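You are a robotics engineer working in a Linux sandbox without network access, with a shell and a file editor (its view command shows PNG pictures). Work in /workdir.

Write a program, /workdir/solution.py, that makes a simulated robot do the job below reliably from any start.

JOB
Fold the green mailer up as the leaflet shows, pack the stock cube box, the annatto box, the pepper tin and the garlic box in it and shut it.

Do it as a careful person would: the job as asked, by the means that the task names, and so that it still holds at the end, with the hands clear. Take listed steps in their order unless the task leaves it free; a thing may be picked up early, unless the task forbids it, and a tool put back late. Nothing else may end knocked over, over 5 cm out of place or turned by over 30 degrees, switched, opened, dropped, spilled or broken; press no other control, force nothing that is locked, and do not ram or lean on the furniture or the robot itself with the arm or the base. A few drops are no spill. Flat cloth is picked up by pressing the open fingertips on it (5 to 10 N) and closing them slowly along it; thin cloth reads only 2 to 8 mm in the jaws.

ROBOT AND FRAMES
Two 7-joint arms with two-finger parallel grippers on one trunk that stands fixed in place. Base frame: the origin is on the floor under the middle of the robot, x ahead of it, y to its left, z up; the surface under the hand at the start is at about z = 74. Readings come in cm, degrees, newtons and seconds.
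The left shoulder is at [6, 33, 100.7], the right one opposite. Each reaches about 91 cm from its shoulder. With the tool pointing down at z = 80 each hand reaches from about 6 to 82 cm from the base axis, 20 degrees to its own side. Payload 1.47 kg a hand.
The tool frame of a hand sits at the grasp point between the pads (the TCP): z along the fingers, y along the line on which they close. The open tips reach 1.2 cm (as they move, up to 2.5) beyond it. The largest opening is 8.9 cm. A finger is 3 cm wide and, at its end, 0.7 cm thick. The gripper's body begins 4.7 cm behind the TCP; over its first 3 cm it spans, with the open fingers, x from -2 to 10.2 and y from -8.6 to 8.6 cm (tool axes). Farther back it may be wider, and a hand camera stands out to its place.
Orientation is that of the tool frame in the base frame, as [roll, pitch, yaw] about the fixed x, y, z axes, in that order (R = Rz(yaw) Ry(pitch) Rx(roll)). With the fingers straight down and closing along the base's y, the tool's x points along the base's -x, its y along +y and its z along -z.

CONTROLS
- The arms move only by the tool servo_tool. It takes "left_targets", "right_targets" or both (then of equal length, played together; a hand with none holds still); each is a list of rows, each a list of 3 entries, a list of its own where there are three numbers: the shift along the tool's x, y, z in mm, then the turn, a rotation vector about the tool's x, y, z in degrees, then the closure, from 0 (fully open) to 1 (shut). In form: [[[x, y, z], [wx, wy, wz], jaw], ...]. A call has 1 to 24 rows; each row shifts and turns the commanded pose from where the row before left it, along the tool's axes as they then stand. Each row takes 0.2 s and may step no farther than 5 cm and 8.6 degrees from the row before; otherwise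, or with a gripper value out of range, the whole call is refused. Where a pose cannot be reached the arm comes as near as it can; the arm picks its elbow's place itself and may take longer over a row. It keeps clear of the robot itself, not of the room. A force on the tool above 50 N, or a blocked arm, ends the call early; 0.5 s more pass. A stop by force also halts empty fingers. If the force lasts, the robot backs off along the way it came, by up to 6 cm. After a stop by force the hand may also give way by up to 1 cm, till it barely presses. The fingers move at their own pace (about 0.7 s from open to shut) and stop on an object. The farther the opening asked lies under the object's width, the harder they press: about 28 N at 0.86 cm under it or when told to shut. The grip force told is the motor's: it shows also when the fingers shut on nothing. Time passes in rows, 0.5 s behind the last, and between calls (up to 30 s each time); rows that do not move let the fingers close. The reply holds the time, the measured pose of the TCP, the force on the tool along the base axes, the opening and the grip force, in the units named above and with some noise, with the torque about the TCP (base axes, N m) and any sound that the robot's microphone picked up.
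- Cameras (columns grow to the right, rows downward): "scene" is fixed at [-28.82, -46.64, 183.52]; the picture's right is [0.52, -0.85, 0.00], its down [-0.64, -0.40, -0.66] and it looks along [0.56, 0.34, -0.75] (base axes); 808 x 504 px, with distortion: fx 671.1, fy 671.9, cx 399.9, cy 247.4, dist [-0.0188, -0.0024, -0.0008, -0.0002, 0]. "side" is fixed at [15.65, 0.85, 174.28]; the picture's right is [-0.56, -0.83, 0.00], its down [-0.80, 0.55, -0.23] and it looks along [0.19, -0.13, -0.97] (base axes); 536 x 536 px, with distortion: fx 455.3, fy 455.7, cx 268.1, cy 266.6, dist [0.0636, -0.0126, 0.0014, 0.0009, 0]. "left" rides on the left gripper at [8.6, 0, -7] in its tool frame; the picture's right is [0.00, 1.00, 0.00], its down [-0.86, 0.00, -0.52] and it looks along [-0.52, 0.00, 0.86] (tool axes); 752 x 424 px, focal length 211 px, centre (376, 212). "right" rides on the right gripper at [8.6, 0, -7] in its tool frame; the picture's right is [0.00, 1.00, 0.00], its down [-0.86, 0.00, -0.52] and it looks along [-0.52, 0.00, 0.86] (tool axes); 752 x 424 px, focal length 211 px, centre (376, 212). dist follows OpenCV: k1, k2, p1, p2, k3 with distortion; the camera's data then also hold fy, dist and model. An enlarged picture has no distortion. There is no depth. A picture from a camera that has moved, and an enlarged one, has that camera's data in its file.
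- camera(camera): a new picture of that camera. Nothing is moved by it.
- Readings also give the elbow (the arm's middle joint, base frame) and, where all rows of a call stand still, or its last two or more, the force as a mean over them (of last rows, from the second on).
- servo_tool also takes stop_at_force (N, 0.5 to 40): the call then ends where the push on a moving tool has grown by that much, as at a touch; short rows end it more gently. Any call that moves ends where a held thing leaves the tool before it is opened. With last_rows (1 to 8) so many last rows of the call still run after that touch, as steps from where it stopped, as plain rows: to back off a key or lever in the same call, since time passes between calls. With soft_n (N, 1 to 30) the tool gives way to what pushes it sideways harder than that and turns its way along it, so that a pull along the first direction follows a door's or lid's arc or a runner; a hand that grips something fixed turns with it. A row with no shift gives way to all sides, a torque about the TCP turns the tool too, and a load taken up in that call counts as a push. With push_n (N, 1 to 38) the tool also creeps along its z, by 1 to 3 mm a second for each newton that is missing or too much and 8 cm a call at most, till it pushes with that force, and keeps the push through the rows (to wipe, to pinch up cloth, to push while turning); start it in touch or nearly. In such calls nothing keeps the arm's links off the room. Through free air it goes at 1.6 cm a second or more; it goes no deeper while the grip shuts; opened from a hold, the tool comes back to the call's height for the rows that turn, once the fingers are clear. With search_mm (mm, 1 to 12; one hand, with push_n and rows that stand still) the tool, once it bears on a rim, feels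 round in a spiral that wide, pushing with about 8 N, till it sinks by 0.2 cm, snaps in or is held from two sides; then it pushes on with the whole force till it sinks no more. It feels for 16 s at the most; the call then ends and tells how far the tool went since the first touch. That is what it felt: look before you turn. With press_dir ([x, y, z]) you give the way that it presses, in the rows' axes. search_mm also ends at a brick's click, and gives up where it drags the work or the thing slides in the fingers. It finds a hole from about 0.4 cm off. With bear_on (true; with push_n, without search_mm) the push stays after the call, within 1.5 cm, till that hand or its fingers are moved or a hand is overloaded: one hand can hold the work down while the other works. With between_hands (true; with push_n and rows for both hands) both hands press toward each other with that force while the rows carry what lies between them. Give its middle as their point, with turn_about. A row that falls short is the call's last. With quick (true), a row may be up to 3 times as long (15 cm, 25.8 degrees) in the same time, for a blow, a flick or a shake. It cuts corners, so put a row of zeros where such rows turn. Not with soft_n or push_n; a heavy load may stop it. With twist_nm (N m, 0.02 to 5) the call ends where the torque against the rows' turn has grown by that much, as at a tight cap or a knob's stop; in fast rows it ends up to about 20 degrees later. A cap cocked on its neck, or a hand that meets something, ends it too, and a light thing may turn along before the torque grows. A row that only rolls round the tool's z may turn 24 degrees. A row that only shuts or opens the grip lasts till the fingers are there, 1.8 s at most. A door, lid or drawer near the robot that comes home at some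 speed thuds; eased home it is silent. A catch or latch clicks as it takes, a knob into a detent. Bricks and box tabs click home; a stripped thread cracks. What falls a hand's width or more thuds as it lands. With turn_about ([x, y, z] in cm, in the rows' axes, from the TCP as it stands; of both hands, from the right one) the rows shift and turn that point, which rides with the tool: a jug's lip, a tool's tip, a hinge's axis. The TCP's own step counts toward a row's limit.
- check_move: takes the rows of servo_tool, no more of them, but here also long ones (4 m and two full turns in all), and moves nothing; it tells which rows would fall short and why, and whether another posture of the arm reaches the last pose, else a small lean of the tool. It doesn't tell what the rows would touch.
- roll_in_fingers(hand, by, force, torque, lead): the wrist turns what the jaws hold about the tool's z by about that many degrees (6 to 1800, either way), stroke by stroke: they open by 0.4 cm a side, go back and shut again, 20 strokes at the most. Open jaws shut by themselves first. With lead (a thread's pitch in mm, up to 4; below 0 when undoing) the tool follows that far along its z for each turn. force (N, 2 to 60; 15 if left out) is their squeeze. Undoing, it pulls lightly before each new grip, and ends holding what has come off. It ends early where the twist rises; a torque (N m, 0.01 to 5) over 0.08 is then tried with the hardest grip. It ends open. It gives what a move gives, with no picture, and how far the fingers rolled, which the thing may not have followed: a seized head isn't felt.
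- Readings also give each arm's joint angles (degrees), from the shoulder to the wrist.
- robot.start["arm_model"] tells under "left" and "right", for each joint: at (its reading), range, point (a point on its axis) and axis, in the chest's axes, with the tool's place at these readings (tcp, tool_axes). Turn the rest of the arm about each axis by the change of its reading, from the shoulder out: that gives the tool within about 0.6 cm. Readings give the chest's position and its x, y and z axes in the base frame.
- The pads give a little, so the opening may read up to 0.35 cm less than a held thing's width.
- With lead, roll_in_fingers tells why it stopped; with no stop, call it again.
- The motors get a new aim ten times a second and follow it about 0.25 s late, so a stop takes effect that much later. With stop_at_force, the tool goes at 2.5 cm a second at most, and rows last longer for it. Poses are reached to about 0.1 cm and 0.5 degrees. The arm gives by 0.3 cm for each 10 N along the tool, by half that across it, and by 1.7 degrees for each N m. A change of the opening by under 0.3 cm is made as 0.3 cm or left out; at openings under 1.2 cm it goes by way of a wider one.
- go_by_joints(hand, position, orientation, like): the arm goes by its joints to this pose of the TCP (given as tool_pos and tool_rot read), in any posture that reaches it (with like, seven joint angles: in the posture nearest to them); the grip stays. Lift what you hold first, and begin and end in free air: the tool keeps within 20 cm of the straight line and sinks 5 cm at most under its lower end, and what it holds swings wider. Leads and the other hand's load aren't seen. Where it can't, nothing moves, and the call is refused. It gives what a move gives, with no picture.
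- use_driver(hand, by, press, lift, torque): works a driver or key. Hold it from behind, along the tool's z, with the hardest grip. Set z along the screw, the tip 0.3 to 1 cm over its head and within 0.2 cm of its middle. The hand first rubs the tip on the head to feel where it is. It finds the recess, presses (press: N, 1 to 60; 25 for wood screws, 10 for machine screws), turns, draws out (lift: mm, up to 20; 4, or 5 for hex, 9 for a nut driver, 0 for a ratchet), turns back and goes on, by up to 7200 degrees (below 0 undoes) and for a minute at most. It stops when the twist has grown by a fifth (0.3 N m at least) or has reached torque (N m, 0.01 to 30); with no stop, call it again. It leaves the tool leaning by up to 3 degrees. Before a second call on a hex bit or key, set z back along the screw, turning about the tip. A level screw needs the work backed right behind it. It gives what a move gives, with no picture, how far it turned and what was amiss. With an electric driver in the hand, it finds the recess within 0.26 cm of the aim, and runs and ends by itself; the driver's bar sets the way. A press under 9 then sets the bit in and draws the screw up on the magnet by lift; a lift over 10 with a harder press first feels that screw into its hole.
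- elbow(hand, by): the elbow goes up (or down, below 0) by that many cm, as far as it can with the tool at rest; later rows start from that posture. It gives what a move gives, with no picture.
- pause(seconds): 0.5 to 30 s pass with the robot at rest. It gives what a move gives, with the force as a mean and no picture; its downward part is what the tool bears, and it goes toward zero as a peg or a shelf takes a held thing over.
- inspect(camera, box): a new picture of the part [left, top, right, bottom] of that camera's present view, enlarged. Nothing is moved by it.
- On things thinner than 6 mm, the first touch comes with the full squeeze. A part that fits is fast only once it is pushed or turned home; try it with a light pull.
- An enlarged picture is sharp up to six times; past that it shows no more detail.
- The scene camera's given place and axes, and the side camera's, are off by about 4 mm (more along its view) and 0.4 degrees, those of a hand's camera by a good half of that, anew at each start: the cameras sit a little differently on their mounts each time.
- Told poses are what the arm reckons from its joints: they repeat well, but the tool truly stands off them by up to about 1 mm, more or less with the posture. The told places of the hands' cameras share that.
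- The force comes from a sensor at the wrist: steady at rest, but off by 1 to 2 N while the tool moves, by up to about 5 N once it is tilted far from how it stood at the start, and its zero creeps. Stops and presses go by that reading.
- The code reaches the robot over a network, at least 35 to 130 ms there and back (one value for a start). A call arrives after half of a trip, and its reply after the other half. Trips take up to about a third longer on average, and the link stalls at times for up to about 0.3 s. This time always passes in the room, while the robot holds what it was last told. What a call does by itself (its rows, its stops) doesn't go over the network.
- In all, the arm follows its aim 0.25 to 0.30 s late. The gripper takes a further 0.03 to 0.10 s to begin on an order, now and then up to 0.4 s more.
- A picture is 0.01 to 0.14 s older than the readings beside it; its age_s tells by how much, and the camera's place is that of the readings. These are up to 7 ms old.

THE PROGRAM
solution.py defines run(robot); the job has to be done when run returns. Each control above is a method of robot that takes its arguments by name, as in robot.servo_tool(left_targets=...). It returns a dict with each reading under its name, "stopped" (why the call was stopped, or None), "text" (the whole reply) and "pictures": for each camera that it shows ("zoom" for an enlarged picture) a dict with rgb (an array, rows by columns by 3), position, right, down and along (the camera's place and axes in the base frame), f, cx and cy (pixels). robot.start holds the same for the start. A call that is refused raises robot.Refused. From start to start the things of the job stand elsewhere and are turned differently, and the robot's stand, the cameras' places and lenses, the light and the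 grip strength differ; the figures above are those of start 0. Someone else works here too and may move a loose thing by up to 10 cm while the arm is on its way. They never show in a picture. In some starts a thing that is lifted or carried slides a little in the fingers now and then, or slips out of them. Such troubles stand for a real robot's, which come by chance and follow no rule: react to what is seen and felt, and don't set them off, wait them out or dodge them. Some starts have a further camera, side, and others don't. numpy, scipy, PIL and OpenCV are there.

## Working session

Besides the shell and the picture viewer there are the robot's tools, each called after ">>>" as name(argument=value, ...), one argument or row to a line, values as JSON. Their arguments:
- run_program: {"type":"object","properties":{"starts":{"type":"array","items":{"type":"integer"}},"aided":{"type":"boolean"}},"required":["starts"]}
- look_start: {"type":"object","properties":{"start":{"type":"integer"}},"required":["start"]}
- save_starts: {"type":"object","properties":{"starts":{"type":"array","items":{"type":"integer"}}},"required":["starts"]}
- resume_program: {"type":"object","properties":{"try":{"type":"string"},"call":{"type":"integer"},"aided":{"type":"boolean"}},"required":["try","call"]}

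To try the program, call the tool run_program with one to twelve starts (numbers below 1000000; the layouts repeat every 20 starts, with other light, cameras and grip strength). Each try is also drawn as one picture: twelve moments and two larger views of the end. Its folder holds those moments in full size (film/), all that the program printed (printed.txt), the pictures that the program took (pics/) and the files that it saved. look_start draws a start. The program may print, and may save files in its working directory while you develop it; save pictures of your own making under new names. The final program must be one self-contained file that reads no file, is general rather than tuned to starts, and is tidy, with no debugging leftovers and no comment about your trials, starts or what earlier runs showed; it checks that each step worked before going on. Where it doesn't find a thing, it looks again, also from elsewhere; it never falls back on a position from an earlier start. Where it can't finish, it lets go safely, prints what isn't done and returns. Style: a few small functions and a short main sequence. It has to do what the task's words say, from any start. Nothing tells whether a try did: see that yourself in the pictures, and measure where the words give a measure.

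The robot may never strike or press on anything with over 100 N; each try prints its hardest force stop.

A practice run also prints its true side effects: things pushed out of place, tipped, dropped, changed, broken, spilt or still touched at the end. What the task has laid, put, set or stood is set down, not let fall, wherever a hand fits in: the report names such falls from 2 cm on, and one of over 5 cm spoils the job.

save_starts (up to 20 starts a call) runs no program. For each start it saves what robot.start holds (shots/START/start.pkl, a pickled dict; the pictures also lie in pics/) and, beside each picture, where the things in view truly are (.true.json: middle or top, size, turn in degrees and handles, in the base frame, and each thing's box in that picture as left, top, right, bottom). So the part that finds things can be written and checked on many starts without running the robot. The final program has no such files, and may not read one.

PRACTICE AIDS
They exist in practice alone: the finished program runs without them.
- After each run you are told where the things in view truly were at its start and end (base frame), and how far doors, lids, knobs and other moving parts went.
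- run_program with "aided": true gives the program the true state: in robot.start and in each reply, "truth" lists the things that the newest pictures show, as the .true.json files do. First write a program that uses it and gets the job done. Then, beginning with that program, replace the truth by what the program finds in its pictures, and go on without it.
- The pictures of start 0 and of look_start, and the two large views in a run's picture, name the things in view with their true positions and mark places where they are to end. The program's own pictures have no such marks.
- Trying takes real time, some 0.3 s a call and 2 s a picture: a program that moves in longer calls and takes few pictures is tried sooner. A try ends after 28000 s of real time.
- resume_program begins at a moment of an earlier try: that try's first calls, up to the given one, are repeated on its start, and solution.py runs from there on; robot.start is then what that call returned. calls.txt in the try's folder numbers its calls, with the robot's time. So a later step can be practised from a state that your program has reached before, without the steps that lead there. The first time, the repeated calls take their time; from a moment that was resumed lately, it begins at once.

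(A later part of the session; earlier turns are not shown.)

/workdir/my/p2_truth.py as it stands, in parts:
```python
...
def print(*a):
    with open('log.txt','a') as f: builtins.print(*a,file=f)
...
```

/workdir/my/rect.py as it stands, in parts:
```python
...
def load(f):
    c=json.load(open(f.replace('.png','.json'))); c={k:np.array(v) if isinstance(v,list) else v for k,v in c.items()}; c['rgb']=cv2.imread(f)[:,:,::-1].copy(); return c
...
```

```bash
cd /workdir/my; cat mk.sh; cat p1_rig.py; cat p2_truth.py; cat p3_fold.py; cat m1.py
```

```text
cd /workdir; cat my/p1_rig.py my/p2_truth.py my/p3_fold.py my/$1.py > solution.py
"""Fold the green mailer, pack the four seasonings in it and shut it.

Lengths are in cm, angles in degrees, forces in newtons. The mailer's frame lies on the table under the
middle of its floor: u points to the lid, v to the left, h up.
"""
import re

import cv2
import numpy as np
from scipy.spatial.transform import Rotation

U, V, UP = np.eye(3)
LEFT, RIGHT = 1, -1
NAME = {LEFT: "left", RIGHT: "right"}
STAY = (None, None, None)
HALF = 0.15  # half of the card's thickness
SPAN = 8.88  # the largest opening of the jaws


class Failed(Exception):
    """A step did not work."""


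def turn(axis, angle):
    return Rotation.from_rotvec(np.asarray(axis) * angle, degrees=True).as_matrix()


def wrap(angle, period=360):
    return (angle + period / 2) % period - period / 2


def heading(vector):
    return np.degrees(np.arctan2(vector[1], vector[0]))


def tool(camera, lean_u=0, lean_v=0):
    """Axes of a tool that points down, by the heading of its camera and the lean of its top."""
    return turn(U, -lean_v) @ turn(V, lean_u) @ turn(UP, camera) @ np.diag([1.0, -1, -1])


def tip(width=0, finger=0):
    """The end of the fingers in the tool's frame: their middle, or the pad of finger +1 or -1."""
    reach = np.interp(width, [0, 1.3, 2.7, 4.4, 5.8, 7.1, 8, SPAN], [2.47, 2.54, 2.53, 2.38, 2.16, 1.85, 1.57, 1.22])
    return np.array([0, finger * width / 2, reach])


def lean_and_heading(axes):
    axis = np.cross(-UP, axes[:, 2])
    size = max(np.linalg.norm(axis), 1e-9)
    lean = axis / size * np.degrees(np.arctan2(size, -axes[2, 2]))
    return lean, heading(turn(lean, -1) @ axes[:, 0])


def between(start, end, step):
    """Poses (position, axes, opening) that lead from one pose to another, a row apart."""
    spin = Rotation.from_matrix(start[1].T @ end[1]).as_rotvec(degrees=True)
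    rows = int(max(np.linalg.norm(end[0] - start[0]) / step, np.linalg.norm(spin) / 8)) + 1
    return [(start[0] + (end[0] - start[0]) * t, start[1] @ turn(spin, t), start[2] + (end[2] - start[2]) * t)
            for t in np.linspace(0, 1, rows + 1)[1:]]


class Arms:
    """Moves the hands through poses in the base frame, and keeps track of what they were last told."""

    def __init__(self, robot):
        self.robot, self.reply = robot, robot.start
        self.shoulder = {s: np.array(robot.start["arm_model"][NAME[s]]["point"][0]) for s in NAME}
        self.aim = {s: (*self.pose(s), float(self.read(s, "gripper_width"))) for s in NAME}
        self.zero = {s: np.zeros(3) for s in NAME}

    def read(self, side, what):
        return np.array(self.reply[f"{NAME[side]}_{what}"])

    def pose(self, side):
        axes = Rotation.from_euler("xyz", self.read(side, "tool_rot"), degrees=True).as_matrix()
        return self.read(side, "tool_pos"), axes

    def sync(self):
        self.aim = {s: (*self.pose(s), self.aim[s][2]) for s in NAME}

    def rows(self, side, poses):
        return [[(a[1].T @ (b[0] - a[0]) * 10).tolist(),
                 Rotation.from_matrix(a[1].T @ b[1]).as_rotvec(degrees=True).tolist(),
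                 float(np.clip(1 - b[2] / SPAN, 0, 1))] for a, b in zip([self.aim[side]] + poses, poses)]

    def play(self, paths, step=4.5, **options):
        """Runs each hand through its poses; None keeps a part of a pose. False if a touch ended the move."""
        poses = {}
        for side, path in paths.items():
            poses[side], last = [], self.aim[side]
            for pose in path:
                pose = tuple(old if new is None else new for old, new in zip(last, pose))
                poses[side] += between(last, pose, step)
                last = pose
        count = max(map(len, poses.values()))
        poses = {s: p + p[-1:] * (count - len(p)) for s, p in poses.items()}
        for first in range(0, count, 24):
            part = {s: p[first:first + 24] for s, p in poses.items()}
            self.reply = self.robot.servo_tool(**{f"{NAME[s]}_targets": self.rows(s, part[s]) for s in part}, **options)
            self.aim.update({s: p[-1] for s, p in part.items()})
            stopped, short = self.reply["stopped"], re.search(r".*out of reach.*", self.reply["text"])
            if stopped or short:
                wanted = self.aim
                self.sync()
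                if stopped and "held thing" in stopped:
                    done = first + int((re.findall(r"row (\d+)", stopped) or [1])[0]) - 1
                    return self.play({s: poses[s][done:] if s in poses else [wanted[s]] for s in NAME}, **options)
                if stopped and "as was asked" in stopped:
                    return False
                raise Failed(stopped or short[0])
        return True

    def go(self, side, *path, **options):
        return self.play({side: path}, **options)

    def shift(self, side, by, width=None, rest=0, **options):
        return self.go(side, (self.aim[side][0] + by, None, width), *[STAY] * rest, **options)

    def route(self, side, goal, height=0):
        """Up to a height, across and down to the goal, turning the way round that the wrist's range allows."""
        ends, leans, headings = [], [], []
        for (place, axes, _), roll in ((self.aim[side], side * self.read(side, "joint angles")[6]), (goal, -20 * side)):
            lean, angle = lean_and_heading(axes)
            near = heading(place - 24 * axes[:, 2] - self.shoulder[side]) + roll
            ends.append(np.r_[place[:2], max(place[2], height)])
            leans.append(lean)
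            headings.append(near + wrap(angle - near))
        return [(w @ ends, turn(w @ leans, 1) @ tool(w @ headings), goal[2] if w[1] else None)
                for w in np.linspace([1, 0], [0, 1], 4)] + [goal]

    def fly(self, side, goal, height=0):
        self.go(side, *self.route(side, goal, height), STAY, STAY)
        self.zero[side] = self.read(side, "contact_force")

    def excess(self, side, force):
        """By how much the force on the hand, since its last flight, is over the one given."""
        return self.read(side, "contact_force") - self.zero[side] - force

    def bear(self, side, force, tries=4):
        """Moves a hand that touches something until it feels the given force."""
        for _ in range(tries):
            excess = self.excess(side, force)
            if np.linalg.norm(excess) < 0.14 * np.linalg.norm(force):
                break
            self.shift(side, excess * [0.045, 0.045, 0.035], rest=2, step=0.3)

    def wait(self, seconds):
        self.reply = self.robot.pause(seconds=seconds)

    def unwind(self, side):
        """Brings the arm to its own side with the elbow up."""
        self.reply = self.robot.go_by_joints(hand=NAME[side], position=[34, 33 * side, 106],
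                                             orientation=[180, 0, -90 * side], like=[0, -35, 0, 140, 0, 75, -90])
        self.sync()


import builtins
np.set_printoptions(precision=1, suppress=True, linewidth=200)
def print(*a):
    with open('log.txt','a') as f: builtins.print(*a,file=f)
def truth(r): return {t['name'].replace('green mailer ',''):t for t in r.get('truth',[])}
KEY={'front wall':'front','back wall':'back','lid':'lid','tuck flap':'tuck'}
for s_ in NAME: KEY.update({f'{NAME[s_]} {a}':(b,s_) for a,b in{'front ear':'front ear','back ear':'back ear','outer wall':'outer','wall top':'top','inner wall':'inner','lid wing':'wing'}.items()})
def short(k): return k if isinstance(k,str) else NAME[k[1]][0].upper()+''.join(w[0] for w in k[0].split())
def note(arms,box,tag):
    T=truth(arms.reply); m=T.get('green mailer'); o=[tag,'t%.0f'%arms.reply['time']]
    now={short(KEY[n]):t['now'] for n,t in T.items() if 'now' in t}; old=note.__dict__
    o+=[f'{k}={a:.0f}' for k,a in now.items() if abs(a-old.get(k,0))>1.5]; old.update({k:a for k,a in now.items() if abs(a-old.get(k,0))>1.5})
    o+=[f'F{NAME[s][0]}{box.axes.T@arms.excess(s,0)}' for s in NAME if np.linalg.norm(arms.excess(s,0))>.9]
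    if m: o+=['M',box.axes.T@(m['centre']-box.place),'%.0f'%wrap(m['yaw']+90-heading(box.axes[:,0])),m['tilt'] or '']
    print(*o)
class Mailer:
    def __init__(s): s.angle={k:0. for k in KEY.values()}
    def pose(s,point,axes,width=0,at=None):
        axes=s.axes@axes; return s.place+s.axes@point-axes@(tip(width) if at is None else at),axes,width
    def over(s,h): return s.place[2]+h
    def take(s,r):
        T=truth(r)
        if 'green mailer' in T: m=T['green mailer']; s.place=np.r_[m['centre'][:2],74.]; s.axes=turn(UP,m['yaw']+90)
        s.angle.update({KEY[n]:t['now'] for n,t in T.items() if 'now' in t})
def look(arms,box,last=LEFT):
    park(arms,box)
    for s in(-last,last): box.take(arms.robot.camera(camera=NAME[s]))
    print('LOOK',getattr(arms.robot,'n',0),'t%.0f'%arms.reply['time'],box.place[:2],'%.0f'%heading(box.axes[:,0]),*[f'{short(k)}={a:.0f}' for k,a in box.angle.items() if abs(a)>1.5],[arms.read(s,'joint angles')[[0,2]].round().tolist() for s in NAME])
class Spy:
    def __init__(s,r): s.r=r; s.start=r.start; s.n=0; s.Refused=r.Refused
    def __getattr__(s,k):
        def f(**kw):
            r=getattr(s.r,k)(**kw); s.n+=1
            if r.get('stopped'): print('  STOP',s.n,r['stopped'][8:75])
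            for l in r.get('text','').split('\n'):
                if 'sound' in l.lower() or 'click' in l.lower(): print('  HEARD',s.n,repr(l[:160]))
            return r
        return f
def run(robot):
    import traceback
    arms=Arms(Spy(robot)); box=Mailer(); box.take(robot.start)
    if not hasattr(box,'place'): box.take(robot.camera(camera='scene'))
    try: main(arms,box)
    except Exception: print(''.join(l for l in traceback.format_exc().splitlines(True) if '^^' not in l and 'File' not in l)[-600:],[arms.read(s,'joint angles').round() for s in NAME]); note(arms,box,'fail')
class Crease:
    """A crease in the mailer's frame: a point on it, the way its flap runs when flat, and the way it folds."""

    def __init__(self, point, flat, fold=UP):
        self.point, self.flat, self.fold = np.array(point, float), flat, fold
        self.axis = np.cross(flat, fold)

    def along(self, angle):
        return turn(self.axis, angle) @ self.flat

    def at(self, angle, radius, behind=0):
        return self.point + radius * self.along(angle) - behind * self.along(angle + 90)


BALL = np.array([0, 0, 2.07])  # the middle of the shut fingertips, in the tool's frame


def bulge(axes, way):
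    """How far the shut fingertips stand out from their middle in a direction."""
    x, y, z = np.abs(axes.T @ way)
    return max(1.15 * x + 0.68 * y + 0.4 * np.hypot(x, z), 0.8 * x + 1.3 * y - 0.52 * z)


def behind_flap(box, crease, angle, length, depth, axes, gap=0):
    """The pose of shut fingers that hold a flap at an angle, reaching past its edge by a depth."""
    face = max(angle, heading([-axes[:, 2] @ crease.flat, -axes[:, 2] @ crease.fold]))
    way = crease.along(face + 90)
    middle = crease.at(angle, length, HALF) - depth * crease.along(face) - (bulge(axes, way) + gap) * way
    return box.pose(middle, axes, 0, BALL)


def press(arms, box, side, u, v, axes, width, force):
    """Holds the flat card down with the fingertips."""
    clear = 0.6
    arms.fly(side, box.pose([u, v, 2 * HALF + bulge(axes, UP) + clear], axes, width, tip(width) - 0.4 * UP), box.over(11))
    inward = turn(UP, heading(arms.shoulder[side] - arms.aim[side][0])) @ U
    touch = arms.aim[side][0] - clear * UP
    arms.go(side, (touch, None, None), (touch + force * (0.026 * inward - 0.04 * UP), None, None), STAY, STAY, step=0.4)
    arms.bear(side, force * UP, 2)


def let_go(arms, side):
    """Eases a hand's push off and lifts it."""
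    place = arms.pose(side)[0]
    arms.go(side, (place, None, None), (place + 2 * UP, None, None), step=1)


def peel(arms, box, side, crease, length, camera, force, top, follow):
    """Lifts a flap that lies flat: a pad pushes on its edge and takes it along the arc by friction."""
    width, axes = 6.4, turn(crease.axis, -3) @ tool(camera)
    pad = tip(width, np.sign(axes[:, 1] @ crease.flat))
    edge = crease.at(0, length) - HALF * UP
    arms.fly(side, box.pose(edge + 0.5 * crease.flat + UP, axes, width, pad), box.over(11))
    arms.go(side, *[box.pose(edge + out * crease.flat - 0.08 * UP, axes, width, pad) for out in (0.5, -0.03 * force)],
            STAY, STAY, step=0.3)
    arms.bear(side, box.axes @ (force * crease.flat + 1.5 * UP))
    pivot, axis = box.place + box.axes @ crease.point, box.axes @ crease.axis
    for _ in range(12):
        place, axes = arms.pose(side)
        spoke = place + axes @ pad - pivot
        angle = heading([spoke @ box.axes @ crease.flat, spoke[2] + HALF])
        out = box.axes @ crease.along(angle)
        excess = arms.excess(side, force * out) @ out
        note(arms, box, f'peel {angle:.0f} r{np.linalg.norm(spoke):.2f} ex{excess:.1f}')#DEV
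        if angle > top - 3 or excess < -0.7 * force:
            break
        more = min(8, top - angle)
        lag = arms.aim[side][0] - place + 0.045 * excess * out
        axes = turn(axis, follow * more) @ arms.aim[side][1]
        arms.go(side, (pivot + turn(axis, more) @ spoke - axes @ pad + lag, axes, None), STAY, STAY, step=0.35)
    arms.wait(4)
    arms.shift(side, 3 * box.axes @ crease.along(angle), step=0.6)


def park(arms, box, *sides):
    """Lifts the hands to their own sides of the mailer."""
    arms.play({s: arms.route(s, box.pose([-1, 15 * s, 24], tool(-110 * s), SPAN), box.over(25)) for s in sides or NAME})


def raise_front(arms, box):
    """Folds the front wall over as far as it goes, so that it springs back to about upright."""
    crease = Crease([-5.4, -6.5, HALF], -U)
    press(arms, box, LEFT, 2.6, -6.5, tool(0, 35, 5), 0, 25)
    if box.angle["front"] < 14:
        peel(arms, box, RIGHT, crease, 5.77, 90, 12, 44, 0.4)
    axes = tool(90, -12, -15)
    arc = [behind_flap(box, crease, a, 5.77, np.interp(a, [20, 60], [1.1, 1.4]), axes) for a in np.linspace(20, 143, 14)]
    arms.fly(RIGHT, behind_flap(box, crease, 20, 5.77, 1.1, axes, 0.8))
    for k in range(0,14,2): arms.go(RIGHT, *arc[k:k+2], step=0.6); note(arms, box, k)#DEV
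    arms.wait(12)
    note(arms, box, 'held')#DEV
    arms.go(RIGHT, *arc[:4:-2])
    let_go(arms, LEFT)


def crease_back(arms, box):
    """Starts the back wall's fold: it is held flat while the floor is swung up by the front wall."""
    crease = Crease([5.4, -6, HALF], -U)
    rest = box.angle["front"]

    def grip(angle, width=0):
        wall = rest + 0.7 * angle
        return box.pose(crease.at(angle, 10.8) + 3.2 * crease.along(wall), tool(90, wall - 90), width, tip())

    press(arms, box, LEFT, 9.2, -4, tool(0, 25, 20), 0, 15)
    arms.fly(RIGHT, grip(0, 3), box.over(11))
    arms.go(RIGHT, grip(0))
    arms.go(RIGHT, *[grip(a) for a in np.linspace(0, 58, 10)], step=1)
    arms.wait(8)
    note(arms, box, 'held')#DEV
    arms.go(RIGHT, grip(45), grip(30), step=1)
    let_go(arms, LEFT)
    park(arms, box, LEFT)
    arms.go(RIGHT, grip(20), grip(10), grip(0), step=1)
    arms.go(RIGHT, grip(0, 3))


def raise_back(arms, box):
    """Folds the back wall over by the lid, so that it springs back to about upright."""
    crease, axes = Crease([5.4, -4, HALF], U), tool(-90, 20, 25)
    press(arms, box, RIGHT, 0, -18.5, tool(90, 0, -35), 7, 18)
    first = box.angle["back"] - 4
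    arc = [behind_flap(box, crease, a, 21.35, np.interp(a, [90, 135], [2.2, 11.5]), axes)
           for a in np.linspace(first, 142, 20)]
    arms.fly(LEFT, behind_flap(box, crease, first, 21.35, 2.2, axes, 1), box.over(26))
    for k in range(0,20,4): arms.go(LEFT, *arc[k:k+4], step=1.5); note(arms, box, k)#DEV
    arms.wait(12)
    note(arms, box, 'held')#DEV
    arms.go(LEFT, *[behind_flap(box, crease, a, 21.35, d, axes) for a, d in ((125, 8), (110, 5), (95, 2), (72, 1))], step=2.5)
    let_go(arms, RIGHT)


def hold_side(arms, box, side):
    """Holds the mailer by one side: by its double wall if that stands, else astride its crease."""
    press(arms, box, side, -1, 9 * side, tool(180), 6, 18)


def fold_ear(arms, box, side, end):
    """Pushes the ear of the front (-1) or back (1) wall round, so that it springs back to about square."""
    crease, axes = Crease([5.7 * end, 9 * side, 2.3], side * V, -end * U), tool(180, 0, 40 * side)
    arc = [behind_flap(box, crease, a, 4.95, np.interp(a, [0, 70], [0.9, 1.6]), axes) for a in np.linspace(0, 165, 16)]
    start = behind_flap(box, crease, 0, 4.95, 0.9, axes, 0.7)
    arms.fly(side, (start[0] - 3 * start[1][:, 2], start[1], 0), box.over(11))
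    arms.go(side, start, step=1)
    for k in range(0,16,4): arms.go(side, *arc[k:k+4], step=1); note(arms, box, k)#DEV
    arms.wait(2)
    arms.go(side, *arc[:5:-2])
    arms.shift(side, -7 * start[1][:, 2])


def roll_side(arms, box, side):
    """Raises a side wall, rolls its inner half over the ears and squeezes it home."""
    peel(arms, box, side, Crease([0, 15.4 * side, HALF], side * V), 5.97, 180, 8, 62, 0.55)


def main(arms,box):
    mock='MOCK' in globals()
    for s in NAME: arms.unwind(s)
    look(arms,box)
    raise_front(arms,box); look(arms,box)
    if mock: box.angle['front']=82
    crease_back(arms,box); look(arms,box)
    if mock: box.angle['back']=25
    raise_back(arms,box); look(arms,box)
    for s in(LEFT,RIGHT):
        hold_side(arms,box,-s)
        for e in(1,-1): fold_ear(arms,box,s,e)
        let_go(arms,-s); look(arms,box,-s)
    if mock:
      for s in(LEFT,RIGHT):
        hold_side(arms,box,-s); roll_side(arms,box,s); let_go(arms,-s); look(arms,box)
```

```bash
cd /workdir/my; cat kin.py; cat mock.py; cat lay.py
```

```text
import numpy as np, pickle
from scipy.spatial.transform import Rotation as Rot
D=pickle.load(open('/workdir/shots/3/start.pkl','rb'))['arm_model']
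def rodr(a,t):
    K=np.array([[0,-a[2],a[1]],[a[2],0,-a[0]],[-a[1],a[0],0]]); return np.eye(3)+np.sin(t)*K+(1-np.cos(t))*K@K
class Arm:
    def __init__(s,h):
        m=D[h]; s.h=h; s.at=np.array(m['at']); s.rng=np.array(m['range']); s.P=np.array(m['point'])+[0,0,100.7]; s.A=np.array(m['axis']); s.A/=np.linalg.norm(s.A,axis=1)[:,None]
        s.tcp=np.array(m['tcp'])+[0,0,100.7]; s.R=Rot.from_matrix(np.array(m['tool_axes']).T).as_matrix(); s.q=s.at.copy()
    def fk(s,q):
        R=np.eye(3); t=np.zeros(3); P=[];A=[]
        for p,a,d in zip(s.P,s.A,np.radians(q-s.at)):
            P.append(R@p+t); A.append(R@a); Q=rodr(a,d); t=t+R@(p-Q@p); R=R@Q
        return R@s.tcp+t,R@s.R,np.array(P),np.array(A)
    def ik(s,p,R,it=8):
        q=s.q.copy()
        for i in range(it):
            x,Q,P,A=s.fk(q); E=R@Q.T; w=np.array([E[2,1]-E[1,2],E[0,2]-E[2,0],E[1,0]-E[0,1]])/2
            e=np.r_[(p-x)/30,w]; J=np.r_[np.cross(A,x-P).T/30,A.T]
            Ji=J.T@np.linalg.inv(J@J.T+1e-4*np.eye(6))
            g=np.zeros(7); g[2]=-q[2]*.1
            g+=(np.maximum(s.rng[:,0]+25-q,0)-np.maximum(q-s.rng[:,1]+25,0))*.8
            d=np.degrees(Ji@e)+(np.clip((np.eye(7)-Ji@J)@g,-4,4) if i<it-3 else 0)
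            q=np.clip(q+d*min(1,20/max(abs(d).max(),1e-6)),s.rng[:,0],s.rng[:,1])
        s.q=q; x,Q,s.pts,s.ax=s.fk(q)
        return np.linalg.norm(p-x)+np.linalg.norm(Rot.from_matrix(R@Q.T).as_rotvec())*20
    def spheres(s):
        P=s.pts; out=[]
        def cap(a,b,r): out.extend([np.r_[a+(b-a)*t,r] for t in np.linspace(0,1,int(np.linalg.norm(b-a)/3)+2)])
        cap(P[0]-[0,0,26],P[0],6.5); cap(P[0],P[2],5.5); n=len(out); cap(P[3],P[4],5); cap(P[4]-3*s.ax[5],P[4]+3*s.ax[5],4.5); cap(P[4],P[6]+9*s.ax[6],4.5); cap(P[6]+9*s.ax[6],P[6],4.5)
        return np.array(out),n
def box(x,y,z,d=.9):
    g=[np.linspace(a,b,int(abs(b-a)/d)+2) for a,b in(x,y,z)]; G=np.stack(np.meshgrid(*g,indexing='ij'),-1)
    m=np.ones(G.shape[:3],bool); m[1:-1,1:-1,1:-1]=0; return G[m]
BODY=np.r_[box((-2.4,2.4),(-5.15,5.15),(-9,-4.7)),box((-3.5,3.5),(-4.6,4.6),(-15,-9)),box((-5.7,-3.4),(-2,2),(-12,-8.2)),box((7.5,10.8),(-1.2,1.2),(-10,-6.6)),[[3.5+4*t,y,-14+5*t] for t in np.linspace(0,1,7) for y in(-1,1)]]
def gripper(j):
    "fingers, rest"
    w=4.44*(1-j); r=np.interp(j,[0,.1,.2,.35,.5,.7,.85,1],[1.22,1.57,1.85,2.16,2.38,2.53,2.54,2.47])
    ky,kz=np.interp(j,[0,.5,1],[8.7,7.2,5.15]),np.interp(j,[0,.5,1],[-7,-5,-3.7])
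    f=np.r_[box((-1.55,1.55),(w,w+.68),(r-4.07,r),.5),box((-.8,.8),(w+.68,w+1.3),(r-4.07,r-.92),.5)]
    k=np.array([[x,y,z] for (a,b,xx) in(((w+1.6,r-4.57),(w+3.2,r-5.77),1.5),((w+3.2,r-5.77),(ky,kz),.6)) for t in np.linspace(0,1,4) for y,z in[np.array(a)*(1-t)+np.array(b)*t] for x in(-xx,xx)])
    return np.r_[f,f*[1,-1,1]],np.r_[k,k*[1,-1,1],BODY]
def clearance(arms,poses):
    from scipy.spatial import cKDTree
    from scipy.spatial.distance import cdist
    G={h:np.concatenate(gripper(j))@R.T+p for h,(p,R,j) in poses.items()}; S={h:arms[h].spheres() for h in arms}; o={}
    o['hands']=cKDTree(G['left']).query(G['right'][::2])[0].min()
    a,b=S['left'][0],S['right'][0]; o['arms']=(cdist(a[:,:3],b[:,:3])-a[:,3:]-b[:,3]).min()
    for h,k in(('left','right'),('right','left')):
        o[h[0]+'hand-arm']=(cdist(S[k][0][:,:3],G[h])-S[k][0][:,3:]).min(); own=S[h][0][:S[h][1]]
        o[h[0]+'hand-own']=(cdist(own[:,:3],G[h])-own[:,3:]).min()
    return o
import sys,pickle,inspect; sys.path.insert(0,'/workdir/my')
from kin import *; from lay import layouts
G={}; exec(open('/workdir/solution.py').read(),G); G['print']=lambda *a:None; G['note']=lambda *a:None
G['Arms'].excess=lambda s,side,f:np.zeros(3)
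class Mock:
    Refused=RuntimeError
    def __init__(s,n,L):
        s.start=pickle.load(open(f'/workdir/shots/{n}/start.pkl','rb')); s.start['truth']=list(L.values()); s.arms={h:Arm(h) for h in('left','right')}; s.n=n; s.t=0; s.out={}; s.k=0
        s.pose={h:(np.array(s.start[h+'_tool_pos']),np.diag([-1.,1,-1]),0) for h in s.arms}
    def rep(s):
        r={'stopped':None,'text':'','time':s.t,'truth':s.start['truth']}
        for h,(p,R,j) in s.pose.items(): r.update({h+'_tool_pos':p,h+'_tool_rot':Rot.from_matrix(R).as_euler('xyz',degrees=True),h+'_contact_force':np.zeros(3),h+'_gripper_width':max(8.88*(1-j),s.__dict__.get('w',0)),h+'_joint angles':s.arms[h].q})
        return r
    def pause(s,seconds): s.t+=seconds; return s.rep()
    def camera(s,camera): return {}
    def go_by_joints(s,hand,position,orientation,like):
        R=Rot.from_euler('xyz',orientation,degrees=True).as_matrix(); s.pose[hand]=(np.array(position,float),R,s.pose[hand][2]); s.arms[hand].q=np.array(like,float); s.arms[hand].ik(s.pose[hand][0],R,20); return s.rep()
    def servo_tool(s,**kw):
        names=[f.function for f in inspect.stack(0)]; names=[n for n in names[1:names.index('main')] if n not in('play','go','shift','<lambda>','attempt')][::-1]; tag='/'.join(names[:2])
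        rows={h:kw[h+'_targets'] for h in s.arms if h+'_targets' in kw}; tag+=':'+''.join(h[0] for h in rows); N=len(next(iter(rows.values()))); s.t+=.2*N+.6
        o=s.out.setdefault(tag,{})
        for i in range(N):
            for h in rows:
                p,R,_=s.pose[h]; d,w,j=rows[h][i]; s.pose[h]=(p+R@d/10,R@Rot.from_rotvec(w,degrees=True).as_matrix(),j); s.k+=np.linalg.norm(d)/10+np.linalg.norm(w)/3
            if s.k<5 and i<N-1: continue
            s.k=0; c={}
            for h in rows:
                a=s.arms[h]; c[h[0]+'ik']=6.3-a.ik(*s.pose[h][:2])*4; m=np.minimum(a.q-a.rng[:,0],a.rng[:,1]-a.q); c[f'{h[0]}J{m.argmin()+1}']=m.min()+2
            c.update(clearance(s.arms,s.pose)); c['hands']+=3; c['lhand-own']+=1; c['rhand-own']+=1
            for k,v in c.items():
                if v<5.5: o[k]=min(o.get(k,9),v-5.5)
        return s.rep()
Ls=layouts(); res={}
for n in map(int,sys.argv[1:]) if sys.argv[1:] else (2,8,9,13,14,17,18,19):
    m=Mock(n,Ls[n]); box=G['Mailer'](); box.take(m.start); G['MOCK']=m; G['main'](G['Arms'](m),box)
    for t,o in m.out.items():
        for k,v in o.items(): res.setdefault(t,{}).setdefault(k,[]).append(f'{n}:{v:.1f}')
for t,o in res.items(): print(t,'|'.join(k+' '+' '.join(v) for k,v in o.items()))
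print('time',m.t)
import json,glob,numpy as np
def layouts():
    out=[]
    for s in range(20):
        seen={}
        for f in sorted(glob.glob(f'/workdir/shots/{s}/pics/*.true.json')):
            for t in json.load(open(f))['things']: seen[t['name']]=t
        out.append(seen)
    return out
if __name__=='__main__':
    for s,L in enumerate(layouts()):
        m=L['green mailer']; c=np.array(m['centre'][:2]); a=np.radians(m['yaw']+90); Y=np.array([[np.cos(a),-np.sin(a)],[np.sin(a),np.cos(a)]])
        loc=lambda p:(Y.T@(np.array(p[:2])-c)).round().astype(int)
        print(s,c,m['yaw']+90,'dL %.0f dR %.0f'%(np.linalg.norm(c-[6,33]),np.linalg.norm(c-[6,-33])),'stock',loc(L['stock cube box']['centre']) if 'stock cube box' in L else None,'garlic',loc(L['garlic box']['centre']) if 'garlic box' in L else None,[ (n[:7],loc(t['centre']),t.get('yaw',0)-m['yaw']) for n,t in L.items() if 'leaf' in n and 'centre' in t])
```

View /workdir/start0/pics/000_scene.png

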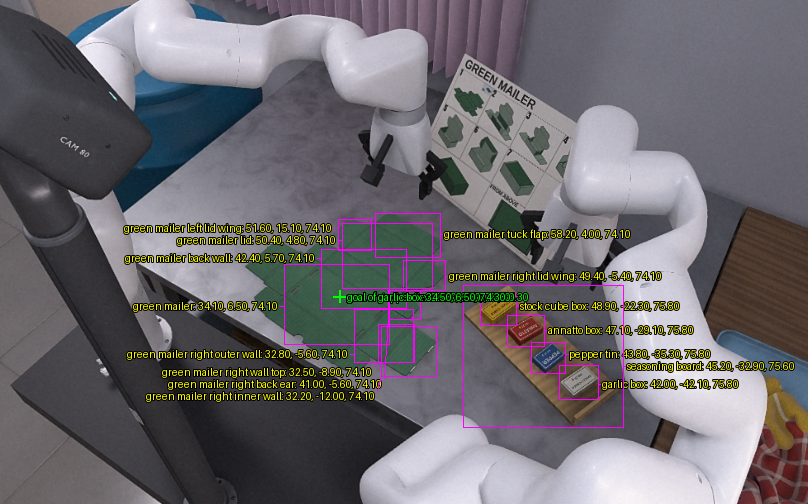

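View /workdir/my/blank.png

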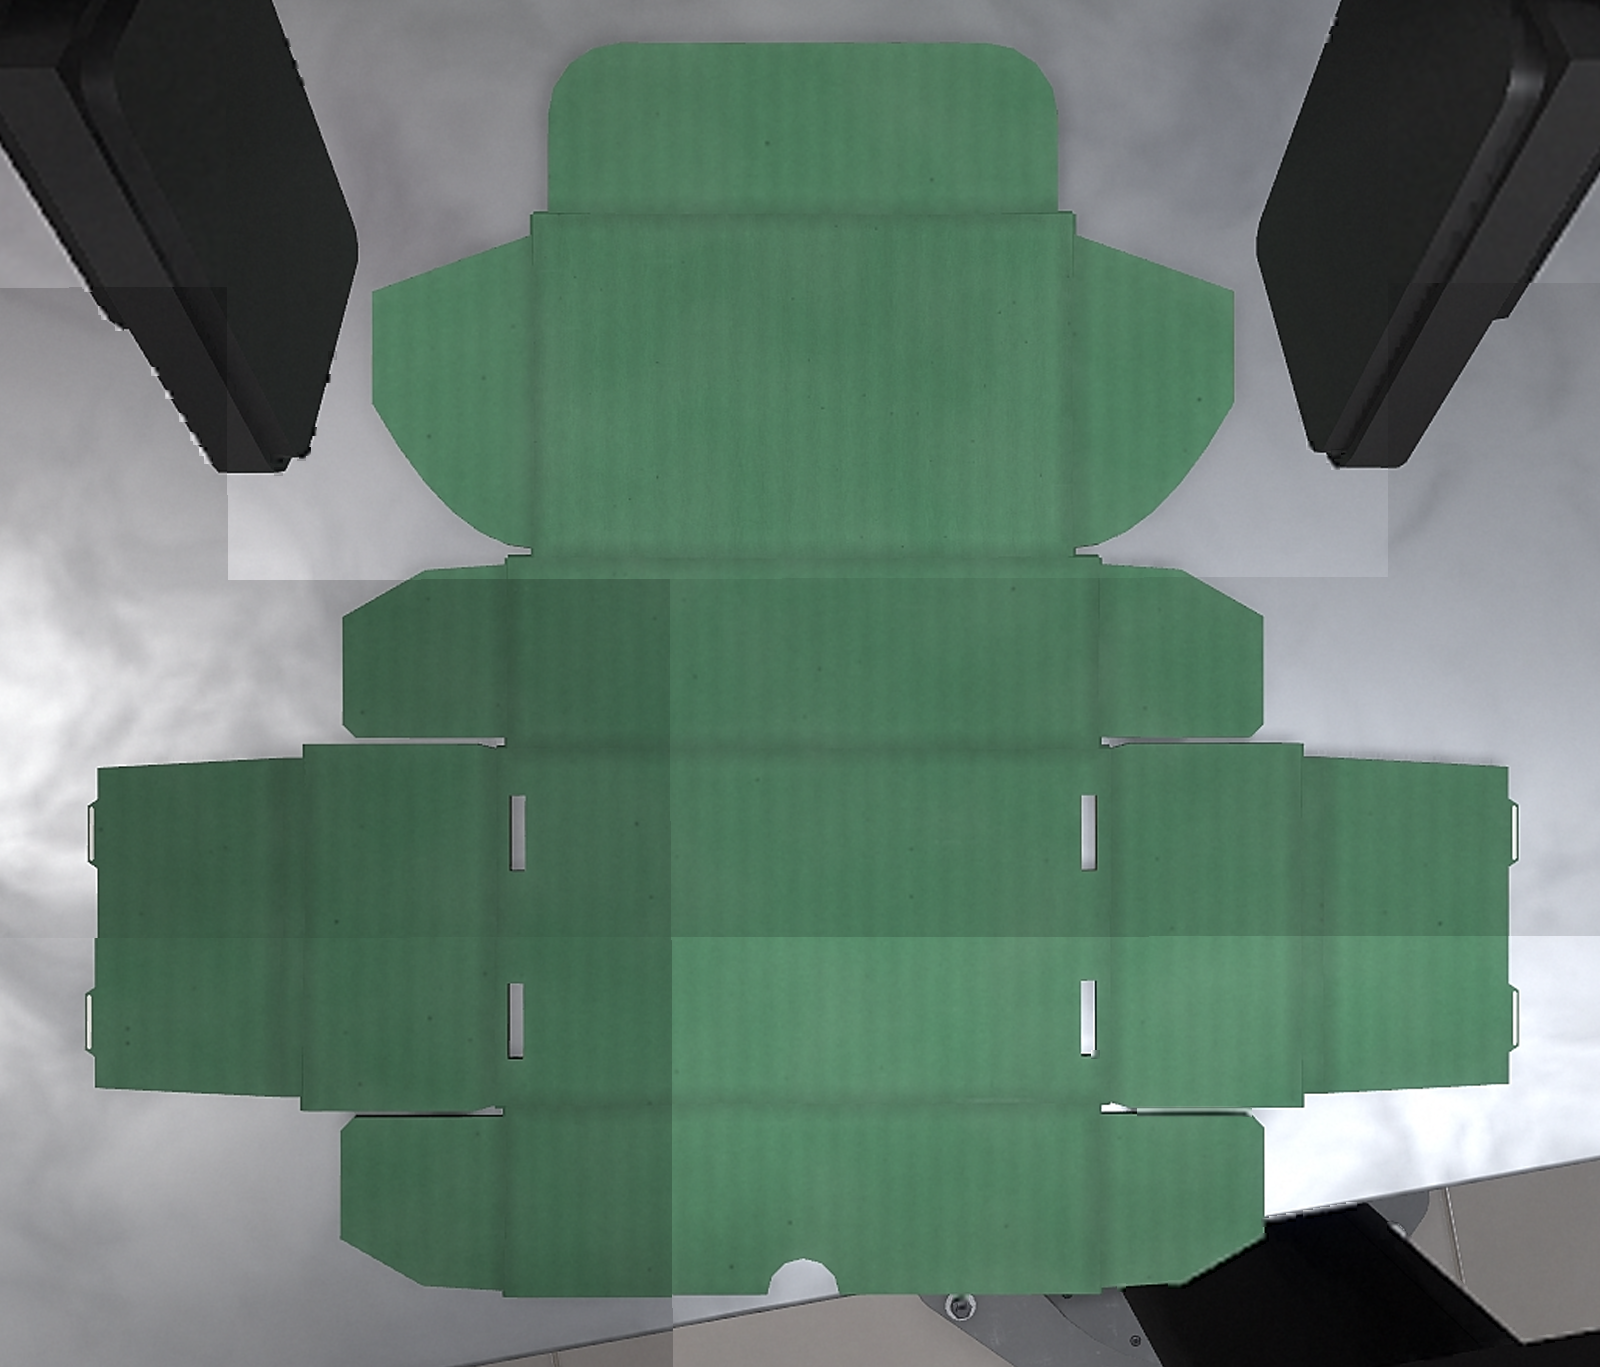

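```bash
cd /workdir; python3 my/lay.py; python3 -c "
import json
for t in json.load(open('shots/0/pics/000_scene.true.json'))['things']: print(t)
" | cut -c1-420
```

```text
0 [34.1  6.5] -6.0 dL 39 dR 48 stock [ 18 -27] garlic [ 13 -48] []
1 [31.7 15.5] 10.0 dL 31 dR 55 stock [ -1 -35] garlic [ 20 -34] []
2 [34.2 19.3] -23.0 dL 31 dR 59 stock [ 13 -31] garlic [ 34 -31] []
3 [36.6 24.4] -10.0 dL 32 dR 65 stock [ 31 -30] garlic [ 18 -46] []
4 [33.3  2.8] 10.0 dL 41 dR 45 stock [-11 -38] garlic [  9 -30] []
5 [33.3 14.6] -3.0 dL 33 dR 55 stock [ 11 -25] garlic [ 22 -44] []
6 [34.9 15.5] 16.0 dL 34 dR 56 stock [-10 -34] garlic [  2 -52] []
7 [35.  20.9] -8.0 dL 31 dR 61 stock [ 28 -18] garlic [ 26 -39] []
8 [29.2 11.3] 7.0 dL 32 dR 50 stock [  8 -34] garlic [  1 -54] [('mailer ', array([ 45, -10]), -16.0)]
9 [40.1 22.7] -19.0 dL 36 dR 65 stock [ 15 -23] garlic [ 34 -31] []
10 [42.3 17.2] 17.0 dL 40 dR 62 stock [ 18 -33] garlic [ -3 -29] []
11 [44.8 21.9] -21.0 dL 40 dR 67 stock [ 25 -34] garlic [  7 -46] []
12 [33.1  4.7] -8.0 dL 39 dR 46 stock [ 13 -25] garlic [ 34 -22] []
13 [40.  17.2] 33.0 dL 37 dR 61 stock [-20 -25] garlic [ -5 -41] []
14 [31.1 28.2] 3.0 dL 26 dR 66 stock [ 27 -33] garlic [  6 -35] []
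15 [37.4 13.9] -12.0 dL 37 dR 56 stock [ 12 -25] garlic [ 32 -21] []
16 [31.8 21.8] -1.0 dL 28 dR 61 stock [  3 -50] garlic [  4 -29] []
17 [32.2 -1.9] 33.0 dL 44 dR 41 stock [ -2 -41] garlic [-12 -23] []
18 [43.1 26.3] 12.0 dL 38 dR 70 stock [ 20 -48] garlic [ -1 -45] []
19 [49.9 24.7] -13.0 dL 45 dR 73 stock [  9 -45] garlic [ 26 -33] []
{'name': 'green mailer', 'centre': [34.1, 6.5, 74.1], 'size': [18.6, 10.8, 0.3], 'yaw': -96.0, 'tilt': 0, 'foot_top_z': [74.0, 74.3], 'box': [284, 264, 389, 344]}
{'name': 'stock cube box', 'centre': [48.9, -22.3, 75.8], 'size': [6.6, 3.4, 1.7], 'yaw': 162.0, 'tilt': 0, 'foot_top_z': [75.0, 76.7], 'box': [480, 293, 516, 325]}
{'name': 'green mailer inside', 'top': [34.5, 6.5, 74.3], 'size': [14.2, 8.1], 'yaw': -96.0}
{'name': 'annatto box', 'centre': [47.1, -29.1, 75.8], 'size': [5.8, 3.6, 1.7], 'yaw': 155.0, 'tilt': 0, 'foot_top_z': [75.0, 76.7], 'box': [507, 315, 544, 346]}
{'name': 'pepper tin', 'centre': [43.8, -35.3, 75.8], 'size': [5.4, 3.6, 1.6], 'yaw': 161.0, 'tilt': 0, 'foot_top_z': [75.0, 76.6], 'box': [531, 342, 565, 373]}
{'name': 'garlic box', 'centre': [42.0, -42.1, 75.8], 'size': [6.2, 3.4, 1.6], 'yaw': 157.0, 'tilt': 0, 'foot_top_z': [75.0, 76.6], 'box': [559, 365, 598, 399]}
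{'name': 'green mailer right lid wing', 'centre': [49.4, -5.4, 74.1], 'handles': [[50.3, -7.5, 74.1]], 'moves': 'turns', 'axis': [-0.99, 0.1, 0.0], 'pivot': [49.4, -3.3, 74.1], 'now': 0.0, 'shut_open': [90.0, 0.0], 'box': [403, 260, 445, 290]}
{'name': 'green mailer right back ear', 'centre': [41.0, -5.6, 74.1], 'handles': [[40.5, -7.4, 74.1]], 'moves': 'turns', 'axis': [-0.99, 0.1, 0.0], 'pivot': [41.5, -3.3, 74.1], 'now': 0.0, 'shut_open': [90.0, 0.0], 'box': [388, 290, 420, 319]}
{'name': 'green mailer lid', 'centre': [50.4, 4.8, 74.1], 'moves': 'turns', 'axis': [-0.1, -0.99, 0.0], 'pivot': [45.2, 5.4, 74.1], 'now': -0.0, 'shut_open': [90.0, 0.0], 'box': [342, 223, 432, 288]}
{'name': 'green mailer back wall', 'centre': [42.4, 5.7, 74.1], 'moves': 'turns', 'axis': [-0.1, -0.99, 0.0], 'pivot': [39.5, 6.0, 74.1], 'now': -0.0, 'shut_open': [90.0, 0.0], 'box': [321, 249, 406, 308]}
{'name': 'seasoning board', 'centre': [45.2, -32.9, 75.6], 'size': [12.0, 30.0, 3.2], 'yaw': 159.0, 'tilt': 0, 'foot_top_z': [74.0, 77.2], 'box': [463, 285, 623, 427]}
{'name': 'green mailer tuck flap', 'centre': [58.2, 4.0, 74.1], 'handles': [[59.9, 3.9, 74.1]], 'moves': 'turns', 'axis': [-0.1, -0.99, 0.0], 'pivot': [55.6, 4.3, 74.1], 'now': -0.0, 'shut_open': [90.0, 0.0], 'box': [375, 213, 440, 257]}
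{'name': 'green mailer right outer wall', 'centre': [32.8, -5.6, 74.1], 'moves': 'turns', 'axis': [-0.99, 0.1, 0.0], 'pivot': [33.1, -2.7, 74.1], 'now': -0.0, 'shut_open': [90.0, 0.0], 'box': [354, 309, 413, 362]}
{'name': 'green mailer right wall top', 'centre': [32.5, -8.9, 74.1], 'moves': 'turns', 'axis': [-0.99, 0.1, 0.0], 'pivot': [32.5, -8.5, 74.1], 'now': 0.0, 'shut_open': [90.0, 0.0], 'box': [378, 324, 414, 362]}
{'name': 'green mailer left lid wing', 'centre': [51.6, 15.1, 74.1], 'handles': [[52.9, 17.0, 74.1]], 'moves': 'turns', 'axis': [0.99, -0.1, 0.0], 'pivot': [51.1, 13.0, 74.1], 'now': 0.0, 'shut_open': [90.0, 0.0], 'box': [338, 219, 371, 250]}
{'name': 'green mailer right inner wall', 'centre': [32.2, -12.0, 74.1], 'handles': [[31.9, -14.1, 74.1]], 'moves': 'turns', 'axis': [-0.99, 0.1, 0.0], 'pivot': [32.4, -9.2, 74.1], 'now': 0.0, 'shut_open': [90.0, 0.0], 'box': [381, 326, 436, 376]}
```

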